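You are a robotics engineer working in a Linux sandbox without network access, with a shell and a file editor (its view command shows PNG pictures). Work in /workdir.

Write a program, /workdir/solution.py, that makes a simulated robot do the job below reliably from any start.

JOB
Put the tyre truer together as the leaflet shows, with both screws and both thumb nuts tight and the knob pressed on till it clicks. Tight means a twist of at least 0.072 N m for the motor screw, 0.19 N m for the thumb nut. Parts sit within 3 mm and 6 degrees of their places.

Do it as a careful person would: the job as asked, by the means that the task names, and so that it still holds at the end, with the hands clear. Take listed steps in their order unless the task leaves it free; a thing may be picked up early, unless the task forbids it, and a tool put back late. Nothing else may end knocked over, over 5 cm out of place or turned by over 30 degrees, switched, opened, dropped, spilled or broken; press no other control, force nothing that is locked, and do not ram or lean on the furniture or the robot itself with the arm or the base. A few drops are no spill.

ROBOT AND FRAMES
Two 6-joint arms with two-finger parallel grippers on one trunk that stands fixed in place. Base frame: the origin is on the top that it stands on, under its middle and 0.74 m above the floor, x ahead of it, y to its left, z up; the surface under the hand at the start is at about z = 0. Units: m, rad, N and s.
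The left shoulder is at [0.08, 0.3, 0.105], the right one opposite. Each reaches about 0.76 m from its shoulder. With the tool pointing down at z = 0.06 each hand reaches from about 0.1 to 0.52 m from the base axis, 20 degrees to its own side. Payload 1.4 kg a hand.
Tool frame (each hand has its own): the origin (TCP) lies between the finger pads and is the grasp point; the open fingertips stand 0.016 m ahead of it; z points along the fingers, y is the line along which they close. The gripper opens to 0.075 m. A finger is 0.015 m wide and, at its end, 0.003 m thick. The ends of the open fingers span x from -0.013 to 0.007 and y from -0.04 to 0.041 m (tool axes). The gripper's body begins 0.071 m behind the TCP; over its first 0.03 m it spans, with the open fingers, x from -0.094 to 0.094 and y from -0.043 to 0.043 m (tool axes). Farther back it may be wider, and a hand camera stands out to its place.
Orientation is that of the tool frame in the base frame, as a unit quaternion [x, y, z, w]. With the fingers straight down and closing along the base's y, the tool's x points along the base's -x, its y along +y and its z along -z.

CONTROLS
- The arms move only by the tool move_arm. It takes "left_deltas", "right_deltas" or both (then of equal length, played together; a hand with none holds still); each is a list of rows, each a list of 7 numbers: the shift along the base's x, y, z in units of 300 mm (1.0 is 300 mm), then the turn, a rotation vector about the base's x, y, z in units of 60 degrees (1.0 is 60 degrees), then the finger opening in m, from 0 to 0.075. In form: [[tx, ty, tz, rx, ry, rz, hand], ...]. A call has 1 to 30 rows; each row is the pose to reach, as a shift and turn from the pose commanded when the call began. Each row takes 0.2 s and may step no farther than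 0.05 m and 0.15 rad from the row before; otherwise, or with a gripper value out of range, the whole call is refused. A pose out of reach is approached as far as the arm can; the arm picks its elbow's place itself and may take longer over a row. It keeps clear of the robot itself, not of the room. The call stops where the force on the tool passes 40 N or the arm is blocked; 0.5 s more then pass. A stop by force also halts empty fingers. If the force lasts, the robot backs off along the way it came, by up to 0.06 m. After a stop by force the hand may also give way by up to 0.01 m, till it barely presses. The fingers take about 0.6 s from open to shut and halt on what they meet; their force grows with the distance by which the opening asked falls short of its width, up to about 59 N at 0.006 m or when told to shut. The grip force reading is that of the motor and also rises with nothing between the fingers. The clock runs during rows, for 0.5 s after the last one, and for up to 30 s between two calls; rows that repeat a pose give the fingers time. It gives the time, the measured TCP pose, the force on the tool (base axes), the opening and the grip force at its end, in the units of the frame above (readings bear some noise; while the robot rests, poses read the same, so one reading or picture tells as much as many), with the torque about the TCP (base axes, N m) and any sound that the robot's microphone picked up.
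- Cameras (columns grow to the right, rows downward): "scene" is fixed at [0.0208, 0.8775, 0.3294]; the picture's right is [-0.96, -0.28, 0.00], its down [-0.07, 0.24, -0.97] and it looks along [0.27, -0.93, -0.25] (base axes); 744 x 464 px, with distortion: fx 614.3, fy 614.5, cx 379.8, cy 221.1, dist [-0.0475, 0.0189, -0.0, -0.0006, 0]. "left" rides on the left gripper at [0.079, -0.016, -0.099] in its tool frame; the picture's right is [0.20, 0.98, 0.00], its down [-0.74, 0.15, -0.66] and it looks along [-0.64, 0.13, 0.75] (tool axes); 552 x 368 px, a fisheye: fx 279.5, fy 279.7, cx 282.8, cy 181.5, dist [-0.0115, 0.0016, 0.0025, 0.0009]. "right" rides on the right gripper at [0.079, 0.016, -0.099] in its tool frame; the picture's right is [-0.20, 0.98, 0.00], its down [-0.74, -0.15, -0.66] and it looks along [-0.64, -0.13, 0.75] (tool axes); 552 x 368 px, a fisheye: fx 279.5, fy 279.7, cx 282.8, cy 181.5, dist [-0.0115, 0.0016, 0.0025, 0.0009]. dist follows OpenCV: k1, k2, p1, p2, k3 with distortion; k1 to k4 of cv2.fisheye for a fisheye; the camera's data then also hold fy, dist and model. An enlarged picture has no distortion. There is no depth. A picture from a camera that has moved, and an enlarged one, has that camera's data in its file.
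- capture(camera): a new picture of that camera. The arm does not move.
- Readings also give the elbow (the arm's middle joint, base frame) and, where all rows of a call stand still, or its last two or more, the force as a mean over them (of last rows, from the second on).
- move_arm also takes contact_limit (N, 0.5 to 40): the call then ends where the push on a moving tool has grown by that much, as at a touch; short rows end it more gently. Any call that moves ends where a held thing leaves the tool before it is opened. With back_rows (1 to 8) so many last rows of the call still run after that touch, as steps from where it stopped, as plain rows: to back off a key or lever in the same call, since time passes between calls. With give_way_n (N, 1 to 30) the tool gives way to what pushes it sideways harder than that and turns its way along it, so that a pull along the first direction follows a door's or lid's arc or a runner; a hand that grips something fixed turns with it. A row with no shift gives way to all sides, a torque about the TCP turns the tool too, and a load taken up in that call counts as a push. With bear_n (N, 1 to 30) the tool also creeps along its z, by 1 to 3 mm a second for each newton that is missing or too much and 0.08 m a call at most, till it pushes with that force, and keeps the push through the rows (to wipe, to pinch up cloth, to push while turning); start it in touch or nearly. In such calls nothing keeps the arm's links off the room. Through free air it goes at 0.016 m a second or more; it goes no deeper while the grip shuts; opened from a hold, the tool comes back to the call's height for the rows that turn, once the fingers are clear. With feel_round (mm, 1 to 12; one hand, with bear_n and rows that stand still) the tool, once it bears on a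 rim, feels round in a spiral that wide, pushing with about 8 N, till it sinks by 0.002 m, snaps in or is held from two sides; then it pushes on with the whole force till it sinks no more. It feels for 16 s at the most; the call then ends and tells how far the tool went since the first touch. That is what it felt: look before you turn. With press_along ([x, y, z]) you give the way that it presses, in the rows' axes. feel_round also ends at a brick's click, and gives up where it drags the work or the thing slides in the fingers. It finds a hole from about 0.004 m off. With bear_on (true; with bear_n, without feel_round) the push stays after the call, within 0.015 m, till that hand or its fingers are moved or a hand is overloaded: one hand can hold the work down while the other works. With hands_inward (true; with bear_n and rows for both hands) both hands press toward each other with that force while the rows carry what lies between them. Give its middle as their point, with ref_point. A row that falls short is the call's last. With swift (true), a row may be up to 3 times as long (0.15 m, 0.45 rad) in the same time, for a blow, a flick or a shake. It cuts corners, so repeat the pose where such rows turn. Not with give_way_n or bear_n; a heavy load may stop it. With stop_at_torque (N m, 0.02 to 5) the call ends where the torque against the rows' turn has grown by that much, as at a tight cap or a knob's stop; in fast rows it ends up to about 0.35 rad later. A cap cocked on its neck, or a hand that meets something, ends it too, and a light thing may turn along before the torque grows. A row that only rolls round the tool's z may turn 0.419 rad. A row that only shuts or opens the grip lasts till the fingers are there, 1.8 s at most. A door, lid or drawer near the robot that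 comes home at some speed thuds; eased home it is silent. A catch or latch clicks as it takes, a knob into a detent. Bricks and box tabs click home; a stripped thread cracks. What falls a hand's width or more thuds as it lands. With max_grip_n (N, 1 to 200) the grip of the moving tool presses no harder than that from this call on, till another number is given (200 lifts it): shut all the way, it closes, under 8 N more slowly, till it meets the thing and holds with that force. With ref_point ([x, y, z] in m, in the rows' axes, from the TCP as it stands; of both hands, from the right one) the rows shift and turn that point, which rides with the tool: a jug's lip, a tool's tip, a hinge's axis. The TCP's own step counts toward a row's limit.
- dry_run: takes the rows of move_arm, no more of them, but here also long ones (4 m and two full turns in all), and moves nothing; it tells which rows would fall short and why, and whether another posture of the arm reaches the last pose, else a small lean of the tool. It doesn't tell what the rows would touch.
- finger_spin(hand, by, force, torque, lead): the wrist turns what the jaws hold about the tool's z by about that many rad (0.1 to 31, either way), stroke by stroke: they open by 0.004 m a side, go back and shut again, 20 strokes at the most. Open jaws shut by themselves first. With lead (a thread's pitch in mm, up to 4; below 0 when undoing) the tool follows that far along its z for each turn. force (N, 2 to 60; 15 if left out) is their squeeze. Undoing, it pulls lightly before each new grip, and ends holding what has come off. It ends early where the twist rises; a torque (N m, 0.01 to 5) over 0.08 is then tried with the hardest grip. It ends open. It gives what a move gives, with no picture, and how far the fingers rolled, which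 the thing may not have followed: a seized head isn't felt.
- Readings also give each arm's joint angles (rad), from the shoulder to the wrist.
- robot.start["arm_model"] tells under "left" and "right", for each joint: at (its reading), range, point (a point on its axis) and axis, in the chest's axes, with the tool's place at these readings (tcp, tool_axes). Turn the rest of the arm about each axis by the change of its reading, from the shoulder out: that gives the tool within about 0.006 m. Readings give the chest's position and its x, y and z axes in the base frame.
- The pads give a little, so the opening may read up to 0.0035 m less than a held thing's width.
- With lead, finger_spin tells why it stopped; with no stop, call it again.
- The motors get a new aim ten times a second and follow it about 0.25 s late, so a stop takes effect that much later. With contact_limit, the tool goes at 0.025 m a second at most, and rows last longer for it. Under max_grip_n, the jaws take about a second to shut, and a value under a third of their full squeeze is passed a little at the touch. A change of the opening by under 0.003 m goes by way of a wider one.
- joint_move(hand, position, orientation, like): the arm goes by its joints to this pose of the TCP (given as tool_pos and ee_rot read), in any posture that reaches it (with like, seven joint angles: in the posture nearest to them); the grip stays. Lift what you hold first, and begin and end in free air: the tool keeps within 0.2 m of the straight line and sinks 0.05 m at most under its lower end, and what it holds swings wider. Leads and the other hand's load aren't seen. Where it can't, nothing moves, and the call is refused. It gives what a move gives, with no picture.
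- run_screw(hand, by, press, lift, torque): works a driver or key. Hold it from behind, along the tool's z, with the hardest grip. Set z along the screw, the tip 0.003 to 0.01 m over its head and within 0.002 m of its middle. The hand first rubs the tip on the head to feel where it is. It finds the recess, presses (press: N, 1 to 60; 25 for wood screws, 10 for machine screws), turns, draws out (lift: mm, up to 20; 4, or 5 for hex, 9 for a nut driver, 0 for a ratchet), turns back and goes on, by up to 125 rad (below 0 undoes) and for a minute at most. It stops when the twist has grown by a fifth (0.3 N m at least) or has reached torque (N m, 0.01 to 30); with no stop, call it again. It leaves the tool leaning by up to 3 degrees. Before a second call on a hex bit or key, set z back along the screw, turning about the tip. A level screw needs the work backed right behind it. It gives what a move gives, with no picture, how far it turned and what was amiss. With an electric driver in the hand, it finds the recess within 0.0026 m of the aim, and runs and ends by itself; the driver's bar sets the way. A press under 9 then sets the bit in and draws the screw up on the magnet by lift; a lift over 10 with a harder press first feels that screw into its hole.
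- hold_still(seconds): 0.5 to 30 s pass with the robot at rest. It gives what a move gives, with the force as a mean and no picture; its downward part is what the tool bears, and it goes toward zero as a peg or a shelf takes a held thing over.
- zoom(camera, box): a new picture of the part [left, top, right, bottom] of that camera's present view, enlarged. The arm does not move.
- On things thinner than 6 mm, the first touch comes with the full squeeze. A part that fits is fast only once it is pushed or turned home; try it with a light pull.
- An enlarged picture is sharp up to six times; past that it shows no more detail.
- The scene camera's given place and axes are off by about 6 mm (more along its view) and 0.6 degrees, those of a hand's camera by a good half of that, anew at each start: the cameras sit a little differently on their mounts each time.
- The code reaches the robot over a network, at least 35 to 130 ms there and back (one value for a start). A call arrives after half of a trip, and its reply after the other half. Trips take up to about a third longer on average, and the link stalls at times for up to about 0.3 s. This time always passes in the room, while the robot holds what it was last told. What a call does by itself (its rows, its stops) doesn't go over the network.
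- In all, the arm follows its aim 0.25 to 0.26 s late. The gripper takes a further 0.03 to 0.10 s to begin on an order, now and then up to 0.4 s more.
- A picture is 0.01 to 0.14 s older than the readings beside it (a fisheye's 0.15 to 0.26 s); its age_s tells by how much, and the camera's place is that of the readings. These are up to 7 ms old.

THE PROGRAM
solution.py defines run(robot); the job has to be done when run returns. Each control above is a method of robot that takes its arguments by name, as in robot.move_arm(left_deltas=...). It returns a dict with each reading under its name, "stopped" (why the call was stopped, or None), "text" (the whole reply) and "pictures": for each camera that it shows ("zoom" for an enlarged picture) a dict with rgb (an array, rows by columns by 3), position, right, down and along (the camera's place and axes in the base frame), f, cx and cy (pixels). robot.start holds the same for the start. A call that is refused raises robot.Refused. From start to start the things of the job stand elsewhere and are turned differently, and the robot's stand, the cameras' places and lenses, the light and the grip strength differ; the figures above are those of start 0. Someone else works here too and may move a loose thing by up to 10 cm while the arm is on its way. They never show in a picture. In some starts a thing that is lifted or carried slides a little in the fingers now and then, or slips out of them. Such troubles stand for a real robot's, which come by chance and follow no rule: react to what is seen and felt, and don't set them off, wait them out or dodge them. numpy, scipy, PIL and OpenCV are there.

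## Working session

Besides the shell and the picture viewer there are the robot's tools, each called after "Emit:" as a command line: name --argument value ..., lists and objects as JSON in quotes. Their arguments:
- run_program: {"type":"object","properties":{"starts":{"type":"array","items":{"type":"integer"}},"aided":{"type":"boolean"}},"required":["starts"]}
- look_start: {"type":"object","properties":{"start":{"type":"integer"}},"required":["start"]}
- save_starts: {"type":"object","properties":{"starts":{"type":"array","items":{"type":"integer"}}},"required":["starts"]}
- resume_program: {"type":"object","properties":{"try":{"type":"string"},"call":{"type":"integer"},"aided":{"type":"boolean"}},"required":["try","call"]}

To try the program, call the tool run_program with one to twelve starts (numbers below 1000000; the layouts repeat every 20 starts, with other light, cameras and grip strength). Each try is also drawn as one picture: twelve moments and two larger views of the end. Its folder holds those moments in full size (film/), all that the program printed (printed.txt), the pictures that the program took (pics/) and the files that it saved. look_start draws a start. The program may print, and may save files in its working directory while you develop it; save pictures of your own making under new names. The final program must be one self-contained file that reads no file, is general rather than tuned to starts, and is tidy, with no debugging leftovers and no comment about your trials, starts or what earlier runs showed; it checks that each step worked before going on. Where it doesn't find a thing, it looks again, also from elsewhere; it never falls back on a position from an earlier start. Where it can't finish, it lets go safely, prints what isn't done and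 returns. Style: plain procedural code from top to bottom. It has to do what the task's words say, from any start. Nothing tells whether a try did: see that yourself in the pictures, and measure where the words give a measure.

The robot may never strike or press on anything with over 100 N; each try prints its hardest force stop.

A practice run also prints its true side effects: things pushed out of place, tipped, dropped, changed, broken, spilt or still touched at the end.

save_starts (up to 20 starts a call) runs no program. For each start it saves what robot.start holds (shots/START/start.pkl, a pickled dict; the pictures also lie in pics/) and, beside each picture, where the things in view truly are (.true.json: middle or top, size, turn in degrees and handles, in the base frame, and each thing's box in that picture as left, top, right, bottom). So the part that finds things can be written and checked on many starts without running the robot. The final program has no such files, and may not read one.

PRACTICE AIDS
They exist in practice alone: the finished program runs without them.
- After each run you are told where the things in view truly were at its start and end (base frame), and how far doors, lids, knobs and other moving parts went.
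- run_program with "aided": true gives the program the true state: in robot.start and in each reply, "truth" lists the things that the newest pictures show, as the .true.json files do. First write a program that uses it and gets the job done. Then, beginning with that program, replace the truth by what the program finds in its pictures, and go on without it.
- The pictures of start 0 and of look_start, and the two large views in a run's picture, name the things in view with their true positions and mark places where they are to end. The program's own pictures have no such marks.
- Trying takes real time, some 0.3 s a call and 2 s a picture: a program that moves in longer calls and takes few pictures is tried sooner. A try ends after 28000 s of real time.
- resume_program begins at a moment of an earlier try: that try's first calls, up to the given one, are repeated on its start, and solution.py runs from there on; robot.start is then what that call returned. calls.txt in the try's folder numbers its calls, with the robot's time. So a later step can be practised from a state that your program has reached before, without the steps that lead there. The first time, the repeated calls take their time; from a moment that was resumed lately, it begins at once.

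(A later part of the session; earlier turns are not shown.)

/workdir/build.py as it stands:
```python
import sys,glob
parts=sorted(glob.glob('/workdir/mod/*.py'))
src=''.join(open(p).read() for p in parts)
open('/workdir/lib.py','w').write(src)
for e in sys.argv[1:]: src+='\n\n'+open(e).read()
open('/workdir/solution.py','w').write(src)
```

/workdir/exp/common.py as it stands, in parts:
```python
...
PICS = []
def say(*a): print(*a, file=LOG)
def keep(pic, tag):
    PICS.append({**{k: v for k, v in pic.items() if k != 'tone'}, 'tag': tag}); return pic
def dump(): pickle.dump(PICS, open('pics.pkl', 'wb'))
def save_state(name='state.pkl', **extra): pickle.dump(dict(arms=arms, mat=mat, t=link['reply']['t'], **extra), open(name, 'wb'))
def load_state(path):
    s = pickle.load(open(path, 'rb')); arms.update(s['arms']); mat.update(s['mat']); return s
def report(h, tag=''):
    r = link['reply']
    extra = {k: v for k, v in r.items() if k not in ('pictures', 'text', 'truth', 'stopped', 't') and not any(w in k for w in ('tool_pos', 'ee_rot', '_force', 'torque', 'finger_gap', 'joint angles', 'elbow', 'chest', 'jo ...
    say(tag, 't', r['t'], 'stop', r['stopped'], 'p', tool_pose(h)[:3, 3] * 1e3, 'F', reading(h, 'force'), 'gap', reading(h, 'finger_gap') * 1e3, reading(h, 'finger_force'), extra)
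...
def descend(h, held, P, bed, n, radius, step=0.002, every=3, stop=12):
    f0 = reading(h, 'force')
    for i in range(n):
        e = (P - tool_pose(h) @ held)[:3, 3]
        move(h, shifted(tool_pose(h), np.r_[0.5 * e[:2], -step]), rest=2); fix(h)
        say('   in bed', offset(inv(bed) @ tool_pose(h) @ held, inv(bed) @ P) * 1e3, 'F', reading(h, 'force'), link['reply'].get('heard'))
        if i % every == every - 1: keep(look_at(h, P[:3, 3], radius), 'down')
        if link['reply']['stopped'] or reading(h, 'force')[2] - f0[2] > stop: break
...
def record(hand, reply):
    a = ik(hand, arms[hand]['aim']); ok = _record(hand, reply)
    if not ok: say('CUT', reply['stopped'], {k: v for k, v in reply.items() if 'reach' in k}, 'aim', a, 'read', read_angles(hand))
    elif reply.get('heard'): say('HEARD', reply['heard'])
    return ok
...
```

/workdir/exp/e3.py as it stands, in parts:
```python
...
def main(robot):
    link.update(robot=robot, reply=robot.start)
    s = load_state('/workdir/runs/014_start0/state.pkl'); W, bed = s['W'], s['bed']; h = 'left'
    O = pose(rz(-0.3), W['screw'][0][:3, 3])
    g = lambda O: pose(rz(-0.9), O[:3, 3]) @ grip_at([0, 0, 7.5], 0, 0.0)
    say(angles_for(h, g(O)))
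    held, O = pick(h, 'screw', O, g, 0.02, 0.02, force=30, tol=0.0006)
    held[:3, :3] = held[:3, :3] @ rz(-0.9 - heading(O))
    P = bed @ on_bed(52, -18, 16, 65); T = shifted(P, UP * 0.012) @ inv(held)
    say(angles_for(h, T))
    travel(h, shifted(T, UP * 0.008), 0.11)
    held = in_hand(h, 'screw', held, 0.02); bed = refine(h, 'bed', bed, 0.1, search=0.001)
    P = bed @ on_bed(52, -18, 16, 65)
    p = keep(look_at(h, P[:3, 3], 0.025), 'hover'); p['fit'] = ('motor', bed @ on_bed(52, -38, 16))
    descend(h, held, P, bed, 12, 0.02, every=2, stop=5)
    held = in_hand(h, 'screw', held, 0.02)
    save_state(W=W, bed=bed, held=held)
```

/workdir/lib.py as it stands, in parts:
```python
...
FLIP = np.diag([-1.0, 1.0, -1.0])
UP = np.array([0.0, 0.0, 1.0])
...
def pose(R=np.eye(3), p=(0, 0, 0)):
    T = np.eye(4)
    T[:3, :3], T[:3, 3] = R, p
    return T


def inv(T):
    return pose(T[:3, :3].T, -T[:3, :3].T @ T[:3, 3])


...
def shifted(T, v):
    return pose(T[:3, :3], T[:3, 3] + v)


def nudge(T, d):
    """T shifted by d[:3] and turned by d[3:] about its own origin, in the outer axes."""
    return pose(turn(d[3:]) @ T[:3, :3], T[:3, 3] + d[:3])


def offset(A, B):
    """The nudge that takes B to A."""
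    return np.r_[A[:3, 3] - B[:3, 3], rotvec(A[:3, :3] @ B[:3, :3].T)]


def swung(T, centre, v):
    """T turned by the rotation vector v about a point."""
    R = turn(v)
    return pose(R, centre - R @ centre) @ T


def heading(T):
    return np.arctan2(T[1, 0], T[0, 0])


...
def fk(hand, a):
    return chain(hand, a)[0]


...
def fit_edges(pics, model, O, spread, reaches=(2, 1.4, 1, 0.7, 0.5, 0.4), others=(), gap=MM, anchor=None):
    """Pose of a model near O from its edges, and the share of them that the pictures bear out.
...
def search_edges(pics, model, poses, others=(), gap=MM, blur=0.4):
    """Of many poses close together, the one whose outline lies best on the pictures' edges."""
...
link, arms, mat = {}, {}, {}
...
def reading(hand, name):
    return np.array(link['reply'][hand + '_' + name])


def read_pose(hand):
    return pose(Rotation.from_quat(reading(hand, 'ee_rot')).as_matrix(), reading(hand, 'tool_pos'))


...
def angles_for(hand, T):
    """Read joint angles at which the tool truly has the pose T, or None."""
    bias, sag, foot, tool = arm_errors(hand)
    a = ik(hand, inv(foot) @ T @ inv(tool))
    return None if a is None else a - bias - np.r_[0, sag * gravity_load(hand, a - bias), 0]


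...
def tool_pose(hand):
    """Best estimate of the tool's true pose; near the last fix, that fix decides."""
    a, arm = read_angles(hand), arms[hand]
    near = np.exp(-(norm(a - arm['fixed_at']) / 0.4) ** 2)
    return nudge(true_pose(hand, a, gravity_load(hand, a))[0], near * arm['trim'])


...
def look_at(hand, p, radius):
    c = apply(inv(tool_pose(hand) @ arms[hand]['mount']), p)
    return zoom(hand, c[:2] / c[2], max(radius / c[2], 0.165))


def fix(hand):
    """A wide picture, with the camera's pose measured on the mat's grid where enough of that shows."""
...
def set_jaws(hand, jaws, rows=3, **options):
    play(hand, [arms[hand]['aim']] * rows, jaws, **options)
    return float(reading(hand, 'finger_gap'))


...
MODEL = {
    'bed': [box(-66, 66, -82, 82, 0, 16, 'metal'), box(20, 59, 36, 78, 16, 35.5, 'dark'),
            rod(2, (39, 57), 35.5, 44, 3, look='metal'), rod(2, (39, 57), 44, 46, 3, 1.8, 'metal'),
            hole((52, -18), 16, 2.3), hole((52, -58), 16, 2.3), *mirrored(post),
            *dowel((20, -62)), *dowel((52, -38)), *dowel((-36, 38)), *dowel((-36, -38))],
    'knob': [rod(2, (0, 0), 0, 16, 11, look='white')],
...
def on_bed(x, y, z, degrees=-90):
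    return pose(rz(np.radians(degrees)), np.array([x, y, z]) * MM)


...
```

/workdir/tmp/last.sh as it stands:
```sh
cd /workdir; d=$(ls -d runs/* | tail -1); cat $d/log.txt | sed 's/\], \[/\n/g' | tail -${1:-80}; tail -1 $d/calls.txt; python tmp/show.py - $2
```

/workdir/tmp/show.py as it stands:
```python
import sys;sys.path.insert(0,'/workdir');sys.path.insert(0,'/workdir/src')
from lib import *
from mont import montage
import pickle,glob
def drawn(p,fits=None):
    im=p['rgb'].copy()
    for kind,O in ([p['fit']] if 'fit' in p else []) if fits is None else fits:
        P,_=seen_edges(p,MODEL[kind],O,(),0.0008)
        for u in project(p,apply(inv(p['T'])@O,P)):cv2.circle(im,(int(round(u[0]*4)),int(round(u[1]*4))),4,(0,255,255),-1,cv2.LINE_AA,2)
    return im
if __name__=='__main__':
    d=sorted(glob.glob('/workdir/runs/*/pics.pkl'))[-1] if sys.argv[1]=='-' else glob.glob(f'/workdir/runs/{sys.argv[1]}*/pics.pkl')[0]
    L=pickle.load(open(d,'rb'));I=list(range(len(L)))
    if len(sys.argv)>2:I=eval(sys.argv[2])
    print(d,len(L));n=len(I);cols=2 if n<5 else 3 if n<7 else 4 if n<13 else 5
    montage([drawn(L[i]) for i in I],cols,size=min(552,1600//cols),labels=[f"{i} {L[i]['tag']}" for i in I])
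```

View /workdir/tmp/a.png

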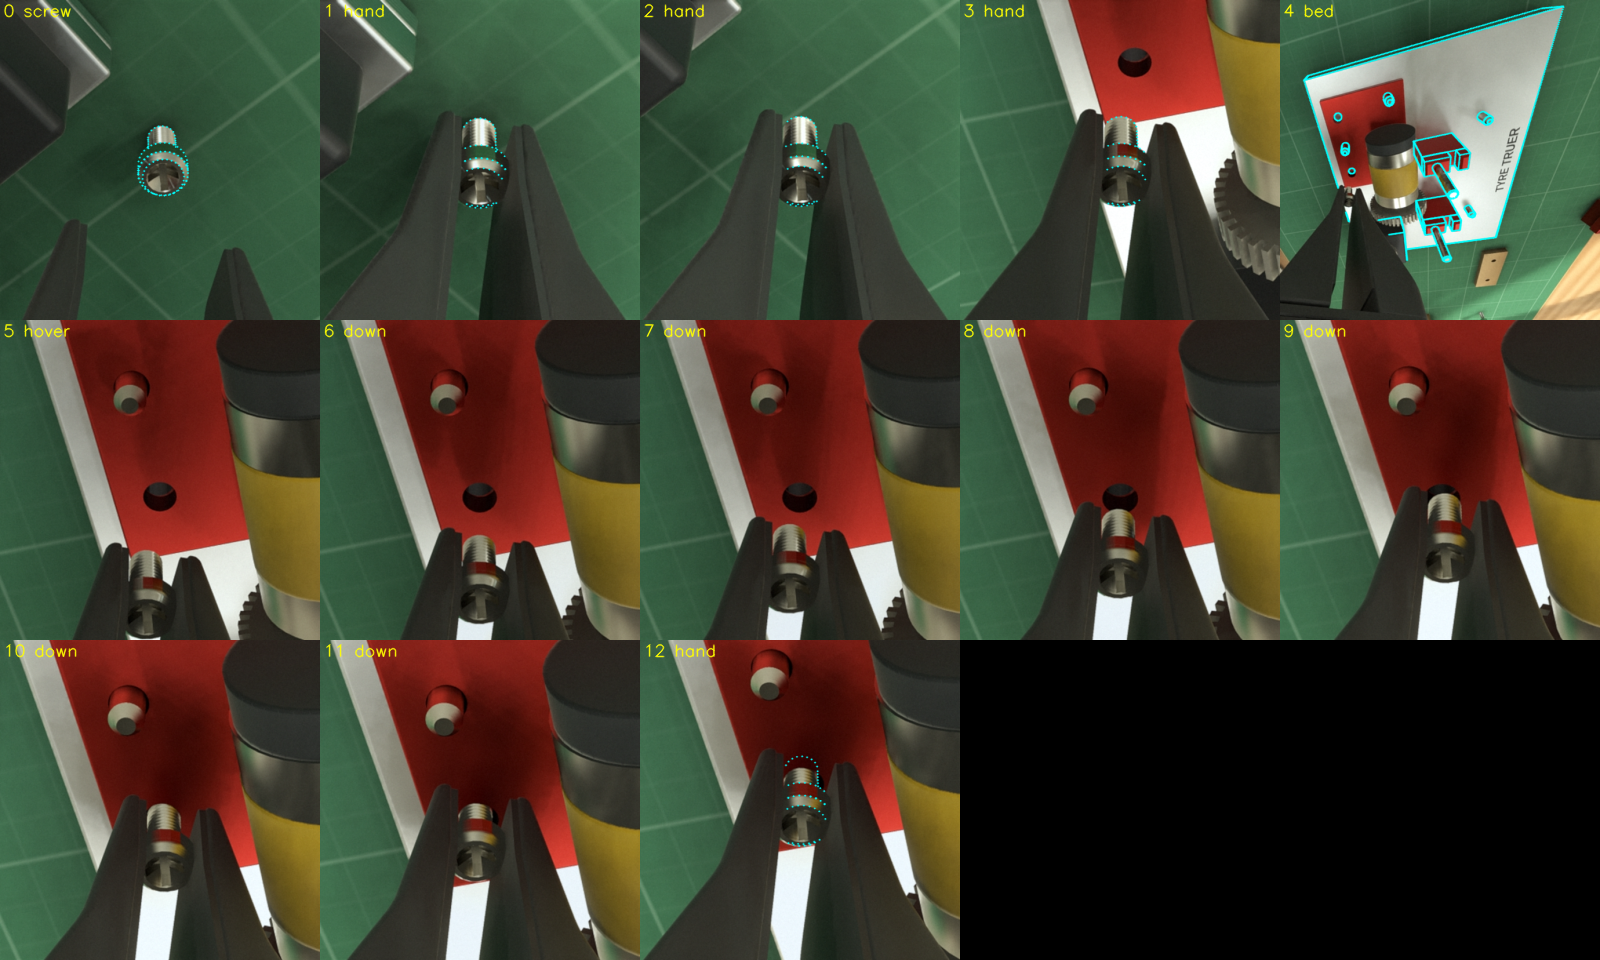

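```bash
cd /workdir; cat >> exp/common.py <<'E'
def spin(h, **kw):
    r = link['robot'].finger_spin(hand=h, **kw); link['reply'] = r; arms[h]['aim'] = read_pose(h); arms[h]['jaws'] = float(reading(h, 'finger_gap')); fix(h); report(h, 'spin')
    say('   yaw', np.degrees(heading(tool_pose(h) @ pose(FLIP))), 'torque', reading(h, 'wrist_torque'))
def height(h, kind, P, bed, radius, lo=-0.006, hi=0.006, tag='h'):
    fix(h); pic = keep(look_at(h, P[:3, 3] + UP * 0.01, radius), tag)
    O = search_edges([pic], MODEL[kind], [shifted(P, UP * z) for z in np.arange(lo, hi, 0.0002)])
    O, sh = fit_edges([pic], MODEL[kind], O, [0.0003, 0.0003, 0.003, 0.02, 0.02, 0], (0.7, 0.5, 0.4)); PICS[-1]['fit'] = (kind, O)
    say('  height', offset(inv(bed) @ O, inv(bed) @ P) * 1e3, round(sh, 2)); return O
E
cat > exp/e4.py <<'E'
def run(robot):
    try: main(robot)
    finally: dump()
def main(robot):
    link.update(robot=robot, reply=robot.start)
    s = load_state('/workdir/runs/016_start0/state.pkl'); W, bed, held = s['W'], s['bed'], s['held']; h = 'left'
    P = bed @ on_bed(52, -18, 16, 65); fix(h); report(h, 'begin')
    descend(h, held, P, bed, 4, 0.02, every=4, stop=4)
    height(h, 'screw', P, bed, 0.02)
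    save_state(W=W, bed=bed, held=held)
    for i in range(4):
        spin(h, by=6.28, force=20, lead=0.8); height(h, 'screw', P, bed, 0.02)
E
python build.py exp/common.py exp/e4.py
```

```text
(no output)
```

Emit:
resume_program --try "016_start0" --call 171 --aided true

```text
start 0: the program ran to its end; ended at 170 s after 28 calls; force stops 0; side effects: none; picture: runs/017_start0/film.png
truly, at the start (base frame, m): truer motor middle [0.389, 0.254, 0.027], turned 161.0 degrees; wheel spindle middle [0.475, -0.292, 0.021], turned -177.0 degrees; spindle clamp middle [0.195, 0.158, 0.013], turned 172.0 degrees; abrasive block middle [0.274, -0.212, 0.025], turned -9.0 degrees; motor screw middle [0.464, 0.151, 0.014], turned 57.0 degrees; motor screw middle [0.291, 0.353, 0.014], turned 135.0 degrees; thumb nut middle [0.357, -0.308, 0.013], turned -19.0 degrees; thumb nut middle [0.458, -0.184, 0.013], turned -9.0 degrees; speed knob middle [0.255, 0.203, 0.014], turned -146.0 degrees; stubby screwdriver middle [0.389, 0.371, 0.054], turned 76.0 degrees; truer bed middle [0.378, 0.075, 0.043], turned -90.0 degrees; truer work board middle [0.37, 0.075, 0.02], turned -90.0 degrees; truer leaflet middle [0.645, 0.058, 0.133], turned -91.0 degrees
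truly, at the end (base frame, m): truer motor middle [0.389, 0.255, 0.027], turned 158.0 degrees; wheel spindle middle [0.475, -0.296, 0.021], turned -177.0 degrees; spindle clamp middle [0.195, 0.158, 0.013], turned 172.0 degrees; abrasive block middle [0.274, -0.212, 0.025], turned -9.0 degrees; motor screw middle [0.464, 0.151, 0.014], turned 57.0 degrees; motor screw middle [0.291, 0.353, 0.014], turned 135.0 degrees; thumb nut middle [0.357, -0.308, 0.013], turned -18.0 degrees; thumb nut middle [0.458, -0.184, 0.013], turned -9.0 degrees; speed knob middle [0.417, 0.132, 0.05], turned -146.0 degrees; truer bed middle [0.378, 0.075, 0.043], turned -90.0 degrees; truer work board middle [0.37, 0.075, 0.02], turned -90.0 degrees; truer leaflet middle [0.645, 0.058, 0.133], turned -91.0 degrees; stubby screwdriver middle [0.389, 0.371, 0.054], turned 75.0 degrees
```

```bash
sh /workdir/tmp/last.sh
```

```text
begin t 153.8 stop None p [369.83 157.61 131.53] F [2.3 0.3 1.3] gap 0.0 45.6 {'5.88 times; it has an f, cx and cy of its own': '', 'arm_model': {'left': {'at': [0.00681, 0.4372, 0.0, 1.31598, 1.40935, 1.56818, 0.0082], 'range': [[-2.58309, 3.01942
-1.53589, 2.05949
0.0, 0.0
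0.03491, 3.05433
-1.53589, 1.53589
0.03491, 3.10669
-2.05949, 2.05949]], 'point': [[0.06, 0.3, -0.0409
0.08, 0.2998, 0.0
0.08, 0.2998, 0.0
0.1918, 0.2991, 0.2392
0.4436, 0.2974, 0.2538
0.4816, 0.2971, 0.179
0.4413, 0.2973, 0.1445]], 'axis': [[0.0, 0.0, -1.0
0.0068, 1.0, 0.0
0.0, 0.0, 0.0
0.0068, 1.0, 0.0
0.0068, 1.0, 0.0
0.9998, -0.0068, -0.0209
0.0209, 0.0025, 0.9998]], 'slides': [False, False, False, False, False, False, False], 'tcp': [0.3946, 0.2969, 0.0144], 'tool_axes': [[-0.9998, -0.0013, 0.0209
-0.0014, 1.0, -0.0025
-0.0209, -0.0025, -0.9998]]}, 'right': {'at': [0.00663, 0.45134, 0.0, 1.28543, 1.43082, 1.5687, 0.0096], 'range': [[-2.58309, 3.01942
-1.53589, 2.05949
0.0, 0.0
0.03491, 3.05433
-1.53589, 1.53589
0.03491, 3.10669
-2.05949, 2.05949]], 'point': [[0.06, -0.3, -0.0409
0.08, -0.2998, 0.0
0.08, -0.2998, 0.0
0.1951, -0.2991, 0.2376
0.4467, -0.2974, 0.2563
0.4842, -0.2972, 0.1813
0.4438, -0.2974, 0.147]], 'axis': [[0.0, 0.0, 1.0
-0.0066, 1.0, 0.0
0.0, 0.0, 0.0
-0.0066, 1.0, 0.0
-0.0066, 1.0, 0.0
-0.9996, -0.0066, 0.0261
-0.0261, 0.002, -0.9997]], 'slides': [False, False, False, False, False, False, False], 'tcp': [0.3964, -0.297, 0.0172], 'tool_axes': [[-0.9997, 0.003, 0.0261
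0.0031, 1.0, 0.0019
-0.0261, 0.002, -0.9997]]}}}
   in bed [ -30.7    52.36   88.82  189.84 -144.23 -854.17] F [-4.4  2.9 -2.2] None
   in bed [ -13.99   25.17   87.16  189.69 -138.95 -855.59] F [-2.9  2.5 -1.5] None
   in bed [  -7.67   13.13   83.11  189.13 -143.18 -849.  ] F [-0.3  0.3  1.2] None
CUT None {'left hand out of reach, approached as far as the arm can': 'row 1 (row 1: joint 4 at its end (1 is at the shoulder); short by 0.009 m and 0.0 rad)'} aim None read [-0.54  0.72 -0.74 -0.04  0.14  0.85]
path []
   in bed [  -7.7    13.12   83.11  189.2  -143.31 -849.04] F [ 0.   0.  -0.3] None
  height [-0.   -0.02  2.1   2.65  0.02  0.  ] 0.11
spin t 161.8 stop the jaws are shut, and hold nothing p [421.72  70.48 126.02] F [ 1.2  0.5 -0.9] gap 0.0 44.9 {'fingers rolled': 0.0, 'strokes': 0}
   yaw 15.543010826871555 torque [-0.02  0.03 -0.02]
  height [-0.    0.01  2.49 -0.73 -1.6   0.  ] 0.12
spin t 164.3 stop the jaws are shut, and hold nothing p [421.72  70.43 126.  ] F [ 0.  -0.6  0.3] gap 0.0 45.0 {'fingers rolled': 0.0, 'strokes': 0}
   yaw 15.535535858648435 torque [-0.02  0.04 -0.05]
  height [-0.    0.01  2.52 -0.97 -1.79  0.  ] 0.11
spin t 166.8 stop the jaws are shut, and hold nothing p [421.66  70.37 126.  ] F [ 0.   0.3 -0.1] gap 0.0 45.3 {'fingers rolled': 0.0, 'strokes': 0}
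   yaw 15.52858579578094 torque [-0.03  0.03 -0.07]
  height [-0.   -0.    2.22  2.4   0.01  0.  ] 0.1
spin t 169.4 stop the jaws are shut, and hold nothing p [421.65  70.34 125.97] F [ 1.1  0.6 -0.4] gap 0.0 45.1 {'fingers rolled': 0.0, 'strokes': 0}
   yaw 15.52099619868161 torque [-0.04 -0.01 -0.06]
  height [-0.    0.02  2.51 -0.91 -1.55  0.  ] 0.12
199 169.9 s zoom
/workdir/runs/017_start0/pics.pkl 6
```

View /workdir/tmp/a.png

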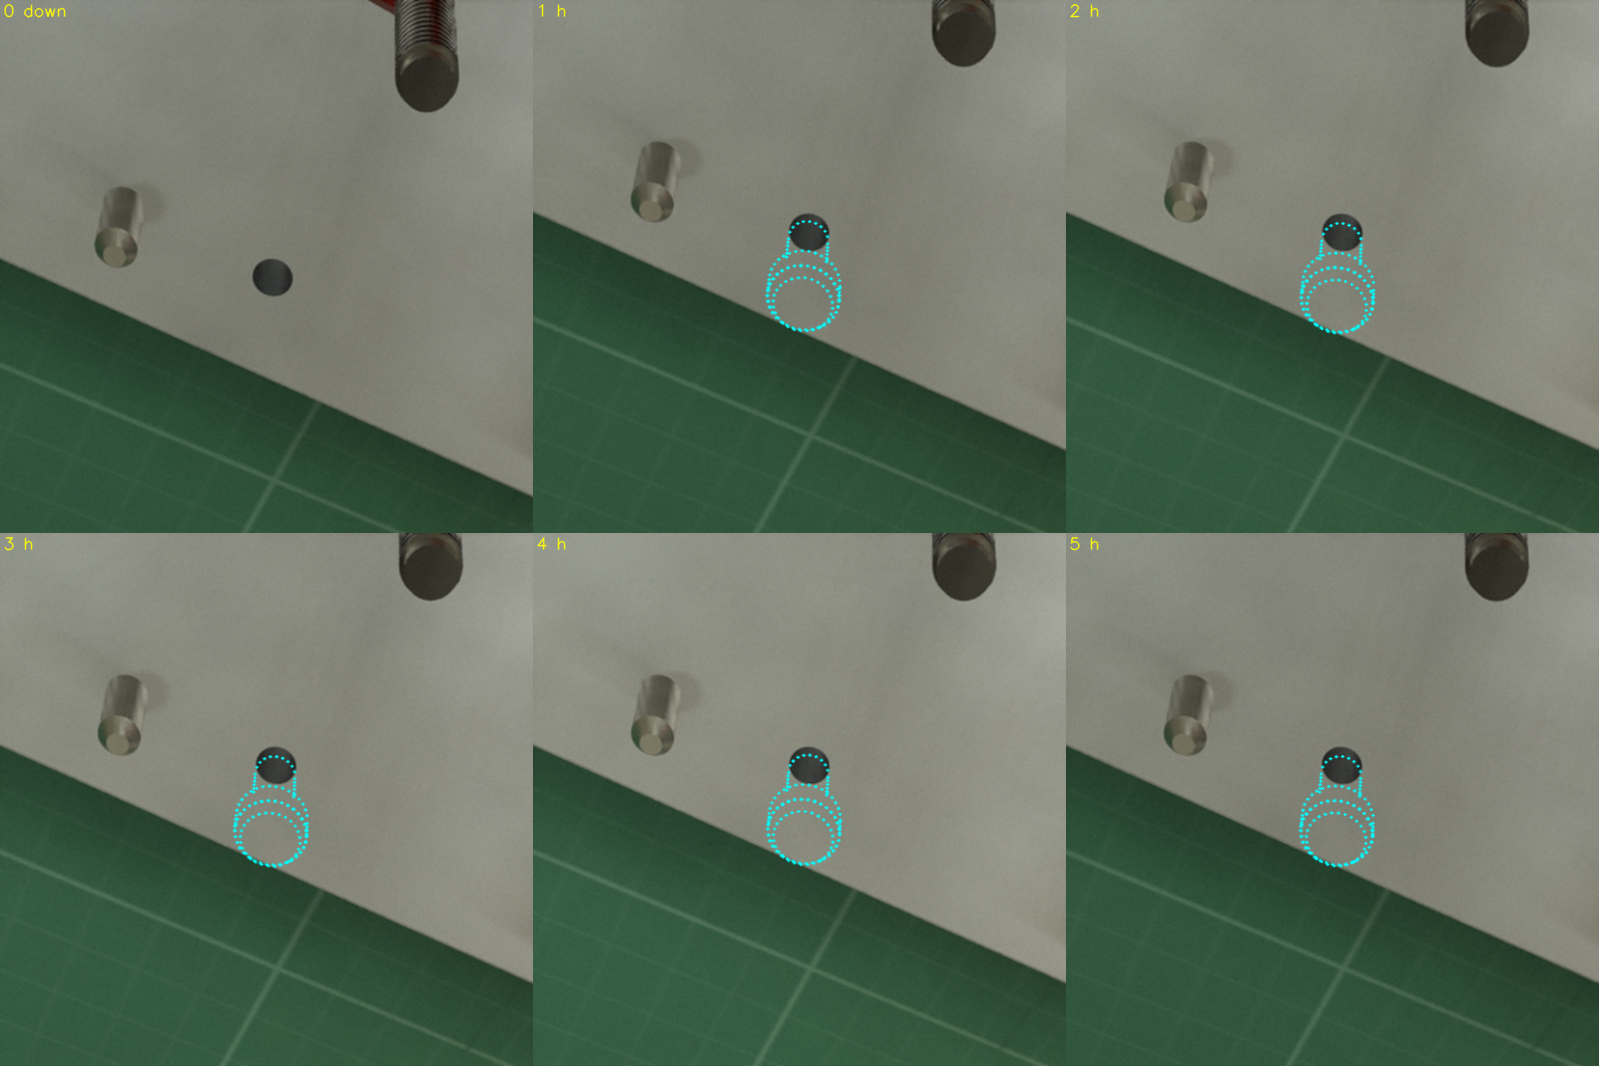

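```bash
cd /workdir; sed -i "s/'joints allow', 'mean force'/'joints allow', 'mean force', 'arm_model', 'times;'/" exp/common.py; python - <<'E'
s=open('exp/e3.py').read()
s=s.replace("descend(h, held, P, bed, 12, 0.02, every=2, stop=5)","descend(h, held, P, bed, 17, 0.02, every=8, stop=4)")
s+="""    height(h, 'screw', P, bed, 0.02)
    for i in range(4):
        spin(h, by=6.28, force=20, lead=0.8); height(h, 'screw', P, bed, 0.02)
"""
open('exp/e4.py','w').write(s)
E
python build.py exp/common.py exp/e4.py
```

```text
(no output)
```

Emit:
resume_program --try "014_start0" --call 120 --aided true

```text
start 0: the program ran to its end; ended at 193 s after 73 calls; force stops 0; side effects: none; picture: runs/018_start0/film.png
truly, at the start (base frame, m): truer motor middle [0.389, 0.254, 0.027], turned 161.0 degrees; wheel spindle middle [0.475, -0.292, 0.021], turned -177.0 degrees; spindle clamp middle [0.195, 0.158, 0.013], turned 172.0 degrees; abrasive block middle [0.274, -0.212, 0.025], turned -9.0 degrees; motor screw middle [0.464, 0.151, 0.014], turned 57.0 degrees; motor screw middle [0.291, 0.353, 0.014], turned 135.0 degrees; thumb nut middle [0.357, -0.308, 0.013], turned -19.0 degrees; thumb nut middle [0.458, -0.184, 0.013], turned -9.0 degrees; speed knob middle [0.255, 0.203, 0.014], turned -146.0 degrees; stubby screwdriver middle [0.389, 0.371, 0.054], turned 76.0 degrees; truer bed middle [0.378, 0.075, 0.043], turned -90.0 degrees; truer work board middle [0.37, 0.075, 0.02], turned -90.0 degrees; truer leaflet middle [0.645, 0.058, 0.133], turned -91.0 degrees
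truly, at the end (base frame, m): truer motor middle [0.4, 0.042, 0.043], turned -98.0 degrees; wheel spindle middle [0.475, -0.296, 0.021], turned -177.0 degrees; spindle clamp middle [0.195, 0.158, 0.013], turned 172.0 degrees; abrasive block middle [0.274, -0.212, 0.025], turned -9.0 degrees; motor screw middle [0.443, 0.052, 0.014], turned -156.0 degrees; motor screw middle [0.291, 0.353, 0.014], turned 135.0 degrees; thumb nut middle [0.357, -0.308, 0.013], turned -19.0 degrees; thumb nut middle [0.458, -0.184, 0.013], turned -9.0 degrees; speed knob middle [0.418, 0.131, 0.05], turned -154.0 degrees; truer bed middle [0.372, 0.079, 0.043], turned -98.0 degrees; truer work board middle [0.37, 0.075, 0.02], turned -90.0 degrees; truer leaflet middle [0.645, 0.058, 0.133], turned -91.0 degrees; stubby screwdriver middle [0.388, 0.371, 0.054], turned 70.0 degrees
```

```bash
sh /workdir/tmp/last.sh
```

```text
[-0.37  0.91 -0.67 -0.18 -0.06 -0.49]
refine screw [ 0.93  0.01  0.   -0.    0.   -0.01] 0.96
  settle True [  0.73  -2.96   0.98  -3.66 -13.27  -6.73]
  settle True [-0.37  0.57 -1.32  2.61  1.6   3.78]
  settle True [ 0.68 -0.23  1.64  0.46 -2.5  -0.17]
grasp t 135.7 stop None p [468.84 154.45  27.24] F [0.8 0.2 0.1] gap 7.7 45.8 {}
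in hand [ 0.2  -0.23  0.05  0.8  -1.02 -0.01] 0.91
lift t 137.0 stop None p [467.67 154.35  44.37] F [-2.6  0.7 -1.7] gap 7.7 45.6 {}
in hand [-0.04 -0.03  0.    1.86 -3.94 -0.02] 0.94
[-0.45  0.73 -0.46 -0.22 -0.04  1.62]
in hand [ 0.05 -0.09  0.15  1.4  -8.72  0.08] 0.83
refine bed [-0.29  0.09 -0.    0.   -0.    1.57] 0.77
   in bed [  0.18  -0.06  20.73  -2.24 -17.39   1.02] F [ 2.  -0.3  0.7] None
   in bed [  0.48  -0.32  19.46  -2.64 -18.98   0.69] F [ 1.7 -0.8  1.6] None
   in bed [  0.98  -0.46  18.48  -3.06 -20.47   1.28] F [0.5 0.3 1.4] None
   in bed [ -0.47   0.05  14.73  -1.01 -15.19   1.34] F [ 1.4 -0.3  1.1] None
   in bed [  0.1   -0.3   13.86  -2.88 -18.46   1.16] F [ 1.4 -0.7  0.9] None
   in bed [  0.22  -0.29  12.73  -2.92 -18.82   1.04] F [ 0.9 -0.6  1. ] None
   in bed [  0.29  -0.4   10.76  -3.2  -20.19   1.02] F [0.7 0.6 0.2] None
   in bed [  0.19  -0.27   8.34  -2.98 -19.12   1.13] F [ 0.7 -0.8  0.3] None
   in bed [ -0.55   0.04   5.74  -2.21 -18.2    1.  ] F [-0.4 -0.5  0.2] None
   in bed [ -0.18  -0.13   4.45  -2.37 -19.18   1.71] F [ 1.2 -0.5  1.1] None
   in bed [  0.25  -0.36   2.34  -3.8  -20.9    1.53] F [ 0.6 -0.2  0.7] None
   in bed [  0.2   -0.02   0.9   -3.04 -20.43   1.18] F [-1.  -0.1  0.7] None
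   in bed [  0.3    0.08   0.72  -3.16 -20.47   1.19] F [0.1 0.7 2.3] None
   in bed [  0.29   0.02   0.71  -3.28 -20.6    1.07] F [ 1.7 -0.8  3.1] None
   in bed [  0.26   0.13   0.61  -5.32 -26.23   0.32] F [ 0.6 -0.7  3.6] None
   in bed [  0.31   0.11   0.56  -5.97 -28.01   0.55] F [ 3.7 -1.   4.5] None
in hand [-0.04  0.08 -0.01  5.43  4.5   0.12] 0.79
  height [ 0.05 -0.03  0.96  5.7  -6.19  0.  ] 0.73
spin t 185.1 stop the grip shut on nothing p [433.83  53.71  50.31] F [-0.1  0.   0. ] gap 0.0 0.0 {'fingers rolled': 2.618, 'strokes': 2}
   yaw -132.2900742592253 torque [ 0.01  0.02 -0.07]
  height [-0.01  0.01  1.95  0.11 -0.56  0.  ] 0.16
spin t 187.6 stop the jaws are shut, and hold nothing p [433.85  53.69  50.32] F [0.3 0.5 0.5] gap 0.0 0.1 {'fingers rolled': 0.0, 'strokes': 0}
   yaw -132.2856598269926 torque [ 0.02 -0.02 -0.02]
  height [-0.01  0.01  2.44 -0.33 -0.19 -0.  ] 0.18
spin t 190.1 stop the jaws are shut, and hold nothing p [433.83  53.67  50.35] F [-0.5 -0.6 -0.1] gap 0.0 0.0 {'fingers rolled': 0.0, 'strokes': 0}
   yaw -132.28962351658092 torque [0.01 0.03 0.01]
  height [-0.05  0.03  2.57 -1.39 -1.78  0.  ] 0.21
spin t 192.6 stop the jaws are shut, and hold nothing p [433.83  53.66  50.37] F [ 0.7  0.5 -0.2] gap 0.0 0.0 {'fingers rolled': 0.0, 'strokes': 0}
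   yaw -132.29305938953974 torque [ 0.01  0.01 -0.02]
  height [ 0.01 -0.01  3.98  1.56  1.5  -0.  ] 0.25
193 193.0 s zoom
/workdir/runs/018_start0/pics.pkl 14
```

View /workdir/tmp/a.png

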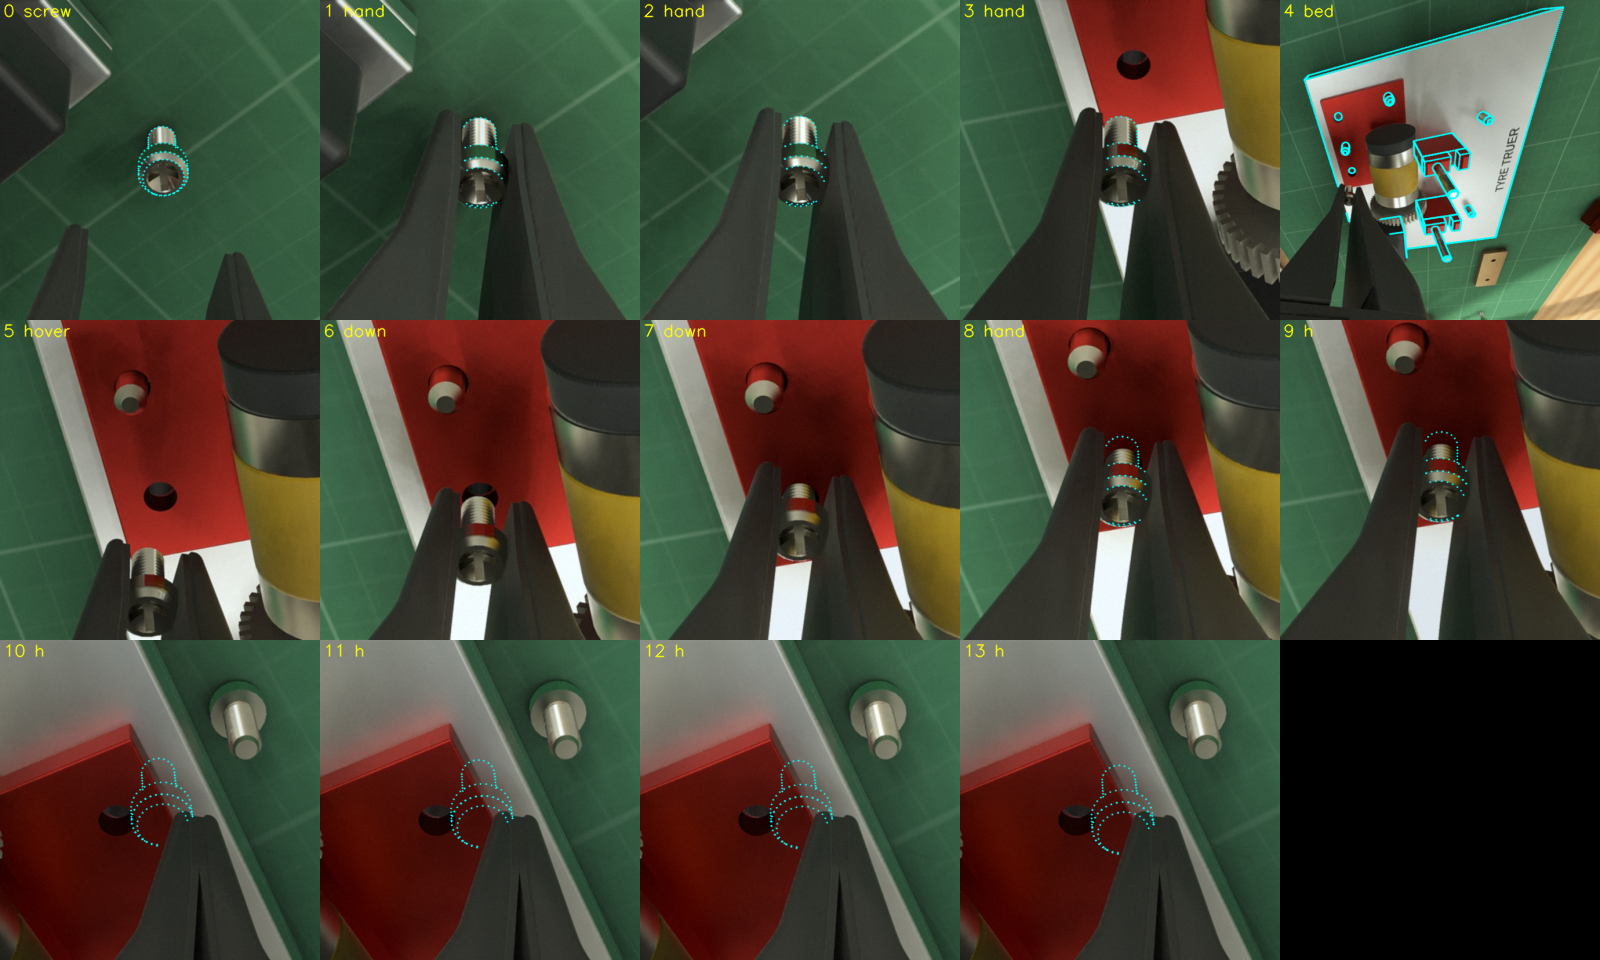

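```bash
cd /workdir; cat >> exp/common.py <<'E'
def rows_with(h, aims, jaws, **options):
    arm = arms[h]
    rows = [[*map(float, offset(T, arm['aim']) / np.repeat([0.3, np.pi / 3], 3)), float(j)] for T, j in zip(aims, jaws)]
    arm['aim'] = aims[-1]; arm['jaws'] = float(jaws[-1])
    return record(h, link['robot'].move_arm(**{h + '_deltas': rows}, **options))
def ideal(h, T): return fk(h, angles_for(h, T))
E
python - <<'E'
s=open('exp/e3.py').read()
s=s.replace("descend(h, held, P, bed, 12, 0.02, every=2, stop=5)","descend(h, held, P, bed, 17, 0.02, every=80, stop=2.5)").replace("-18, 16, 65","-18, 16, 78")
s+="""    O = height(h, 'screw', P, bed, 0.02)
    T0 = tool_pose(h); c = O[:3, 3]; lag = offset(arms[h]['aim'], ideal(h, T0)); say('lag', lag * 1e3)
    lag[:2] = 0; lag[3:] = 0
    arc = [nudge(ideal(h, swung(T0, c, -UP * a)), lag) for a in np.linspace(0, 1.25, 11)]
    for i in range(16):
        rows_with(h, arc[1:] + arc[-1:] * 2, [0] * 12, max_grip_n=25); fix(h)
        say(i, 'turned', (tool_pose(h)[:3, 3] - T0[:3, 3]) * 1e3, 'F', reading(h, 'force'), 'tq', reading(h, 'wrist_torque'), reading(h, 'finger_gap'), reading(h, 'finger_force'))
        back = [shifted(A, UP * 0.002) for A in arc[::-1]]
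        rows_with(h, back[:1] * 2 + back[1:] + back[-1:], [0.014] * 13)
        O = height(h, 'screw', P, bed, 0.02); say('    back', (tool_pose(h)[:3, 3] - T0[:3, 3]) * 1e3, 'F', reading(h, 'force'))
        rows_with(h, back[-1:] * 3, [0] * 3, max_grip_n=25)
    set_jaws(h, 0.014)
"""
open('exp/e4.py','w').write(s)
E
python build.py exp/common.py exp/e4.py
```

```text
(no output)
```

Emit:
resume_program --try "014_start0" --call 120 --aided true

```text
start 0: the program ran to its end; ended at 302 s after 155 calls; force stops 0; side effects: truer bed is still touched; truer motor is still touched; picture: runs/019_start0/film.png
truly, at the start (base frame, m): truer motor middle [0.389, 0.254, 0.027], turned 161.0 degrees; wheel spindle middle [0.475, -0.292, 0.021], turned -177.0 degrees; spindle clamp middle [0.195, 0.158, 0.013], turned 172.0 degrees; abrasive block middle [0.274, -0.212, 0.025], turned -9.0 degrees; motor screw middle [0.464, 0.151, 0.014], turned 57.0 degrees; motor screw middle [0.291, 0.353, 0.014], turned 135.0 degrees; thumb nut middle [0.357, -0.308, 0.013], turned -19.0 degrees; thumb nut middle [0.458, -0.184, 0.013], turned -9.0 degrees; speed knob middle [0.255, 0.203, 0.014], turned -146.0 degrees; stubby screwdriver middle [0.389, 0.371, 0.054], turned 76.0 degrees; truer bed middle [0.378, 0.075, 0.043], turned -90.0 degrees; truer work board middle [0.37, 0.075, 0.02], turned -90.0 degrees; truer leaflet middle [0.645, 0.058, 0.133], turned -91.0 degrees
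truly, at the end (base frame, m): truer motor middle [0.407, 0.036, 0.043], turned -92.0 degrees; wheel spindle middle [0.475, -0.296, 0.021], turned -177.0 degrees; spindle clamp middle [0.195, 0.158, 0.013], turned 171.0 degrees; abrasive block middle [0.274, -0.213, 0.025], turned -9.0 degrees; motor screw middle [0.426, 0.051, 0.028], turned -56.0 degrees; motor screw middle [0.291, 0.352, 0.014], turned 135.0 degrees; thumb nut middle [0.357, -0.309, 0.013], turned -19.0 degrees; thumb nut middle [0.458, -0.185, 0.013], turned -9.0 degrees; speed knob middle [0.416, 0.127, 0.05], turned -148.0 degrees; truer bed middle [0.375, 0.071, 0.043], turned -92.0 degrees; truer work board middle [0.37, 0.074, 0.02], turned -90.0 degrees; truer leaflet middle [0.645, 0.058, 0.133], turned -91.0 degrees; stubby screwdriver middle [0.388, 0.37, 0.054], turned 52.0 degrees
```

```bash
sh /workdir/tmp/last.sh 62 "I[-20:]"
```

```text
   in bed [ -0.13  -0.22  10.62  -0.84 -19.32  -1.17] F [ 0.7 -0.4  1.5] None
   in bed [ -0.85   0.09   8.03  -0.45 -18.9   -1.59] F [ 1.  -0.1  0.7] None
   in bed [  0.13  -0.39   7.81  -1.21 -21.57  -0.88] F [ 0.9 -0.1  1.2] None
   in bed [  0.43  -0.58   6.59  -2.52 -23.11  -1.01] F [0.2 0.1 1. ] None
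   in bed [ -0.34  -0.15   2.83   0.33 -17.95  -1.33] F [-1.4  2.2 -0.4] None
   in bed [ -0.41  -0.16   2.23   1.07 -17.19  -1.08] F [-1.5  0.6  1.6] None
   in bed [  0.19   0.2    1.01   2.28 -18.35  -0.96] F [-1.7  1.   0.6] None
   in bed [  0.3    0.02   0.92   3.28 -19.33  -1.9 ] F [ 1.  -0.7  3.5] None
   in bed [  0.39  -0.     0.92   2.17 -20.27  -2.05] F [ 2.8 -1.3  4.1] None
   in bed [  0.3    0.01   0.96   1.04 -20.5   -1.99] F [ 5.  -1.6  4.3] None
   in bed [  0.42   0.16   0.85  -3.05 -27.05  -2.47] F [ 2.4 -1.2  5.3] None
in hand [-0.05  0.07  0.08 10.2   0.77  0.29] 0.92
  height [ 0.09 -0.    1.25  4.51 -3.01  0.  ] 0.91
lag [ -1.49  -0.1  -11.93   3.73  15.18   0.63]
0 turned [-0.23  0.19 -0.07] F [-3.7  2.   2.9] tq [ 0.01 -0.05  0.03] 0.0077 44.5
  height [-0.05 -0.02 -0.21  3.02 -6.47 -0.  ] 0.85
    back [2.35 4.5  0.27] F [1.5 1.4 3.8]
1 turned [4.16 1.35 0.1 ] F [-3.3  3.5  2. ] tq [-0.04 -0.03  0.02] 0.0079 28.6
  height [-0.03 -0.08 -0.03 12.56 -7.97  0.01] 0.79
    back [3.39 6.52 0.48] F [-1.4  3.3  3.4]
2 turned [7.01 1.42 0.19] F [-4.2  2.2  2.4] tq [ 0.09 -0.01  0.02] 0.0074 43.2
  height [ 0.07 -0.01 -0.64  2.07  1.43 -0.  ] 0.74
    back [6.38 9.01 0.4 ] F [3.4 0.7 4.3]
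3 turned [8.58 7.07 0.17] F [-3.1  3.3  2.6] tq [ 0.01 -0.04  0.  ] 0.0 20.8
  height [ 0.02 -0.15 -0.24 21.22 -3.8   0.  ] 0.85
    back [ 5.74 15.87 -4.27] F [ 9.8 -0.4  4.5]
4 turned [13.43 11.06 -4.58] F [-3.8  4.7  0.1] tq [-0.04 -0.06  0.03] 0.0 15.8
  height [-0.03  0.01 -1.38  4.42 -7.35 -0.  ] 0.63
    back [ 6.85 15.46 -4.09] F [1.6 3.7 2.8]
5 turned [13.3  10.65 -4.6 ] F [-5.4  6.1  0.3] tq [-0.01 -0.07  0.04] 0.0 30.1
  height [-0.04  0.01 -2.51 -3.65  0.09  0.  ] 0.55
    back [ 7.01 15.06 -4.09] F [-4.7  6.1  1.1]
6 turned [13.11 10.33 -4.74] F [3.5 1.  3.6] tq [ 0.13 -0.01  0.04] 0.0 26.3
  height [-0.06  0.   -2.96 -2.68  1.58  0.  ] 0.58
    back [ 6.77 14.78 -4.19] F [2.9 1.7 4.7]
7 turned [12.76 10.02 -4.66] F [-3.3  4.1  0.5] tq [ 0.01 -0.05  0.02] 0.0 30.8
  height [-0.03  0.01 -3.29 -0.82 -5.45  0.  ] 0.42
    back [ 7.19 14.46 -4.25] F [3.2 2.2 4.3]
8 turned [12.53  9.73 -4.65] F [-2.8  3.8  0.9] tq [-0.02 -0.07  0.05] 0.0 28.9
  height [-0.07  0.   -0.98  2.15  4.41 -0.  ] 0.55
    back [ 6.86 14.08 -4.22] F [4.1 1.8 4.5]
9 turned [12.13  8.88 -4.65] F [-2.1  3.1  1.1] tq [ 0.02 -0.1   0.05] 0.0 28.2
  height [-0.04  0.   -0.97  0.67 -2.15  0.  ] 0.42
    back [ 6.63 13.54 -4.18] F [ 9.6 -1.5  4.7]
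10 turned [11.98  8.99 -4.74] F [-2.4  3.7  0.7] tq [ 0.08 -0.04  0.03] 0.0 27.1
  height [ 0.01 -0.01 -1.54  1.62  5.74  0.  ] 0.44
    back [ 6.8  13.33 -4.3 ] F [3.8 1.7 3.7]
11 turned [11.77  8.66 -4.7 ] F [-2.9  2.4  2.1] tq [ 0.03 -0.08  0.04] 0.0 28.9
  height [ 0.05  0.02 -1.82 -5.08  2.32  0.  ] 0.35
    back [ 6.27 13.05 -4.19] F [ 9.2 -1.2  3.8]
12 turned [11.67  8.48 -4.73] F [-2.8  3.5  0.8] tq [ 0.05 -0.03  0.04] 0.0 30.6
  height [ 0.05  0.03 -2.47 -4.92  3.02  0.  ] 0.34
    back [ 6.35 12.87 -4.29] F [4.4 1.7 3.8]
13 turned [11.35  8.15 -4.75] F [-3.1  2.8  2. ] tq [-0.01 -0.07  0.01] 0.0 32.1
  height [-0.01 -0.04 -2.34  2.91 -0.01  0.  ] 0.4
    back [ 6.15 12.64 -4.25] F [3.2 2.6 3.5]
14 turned [11.14  7.91 -4.72] F [-3.1  3.2  1.4] tq [ 0.04 -0.04  0.05] 0.0 31.6
  height [ 0.03  0.   -3.68 -0.06 -0.25  0.  ] 0.47
    back [ 5.78 12.38 -4.36] F [4.2 1.1 3.4]
15 turned [10.94  7.46 -4.92] F [1.4 0.8 3.3] tq [0.06 0.01 0.02] 0.0 31.2
  height [ 0.05  0.02 -3.75 -0.91  2.38  0.  ] 0.45
    back [ 6.1  12.   -4.38] F [ 8.5 -1.1  3.1]
275 301.9 s move_arm
/workdir/runs/019_start0/pics.pkl 24
```

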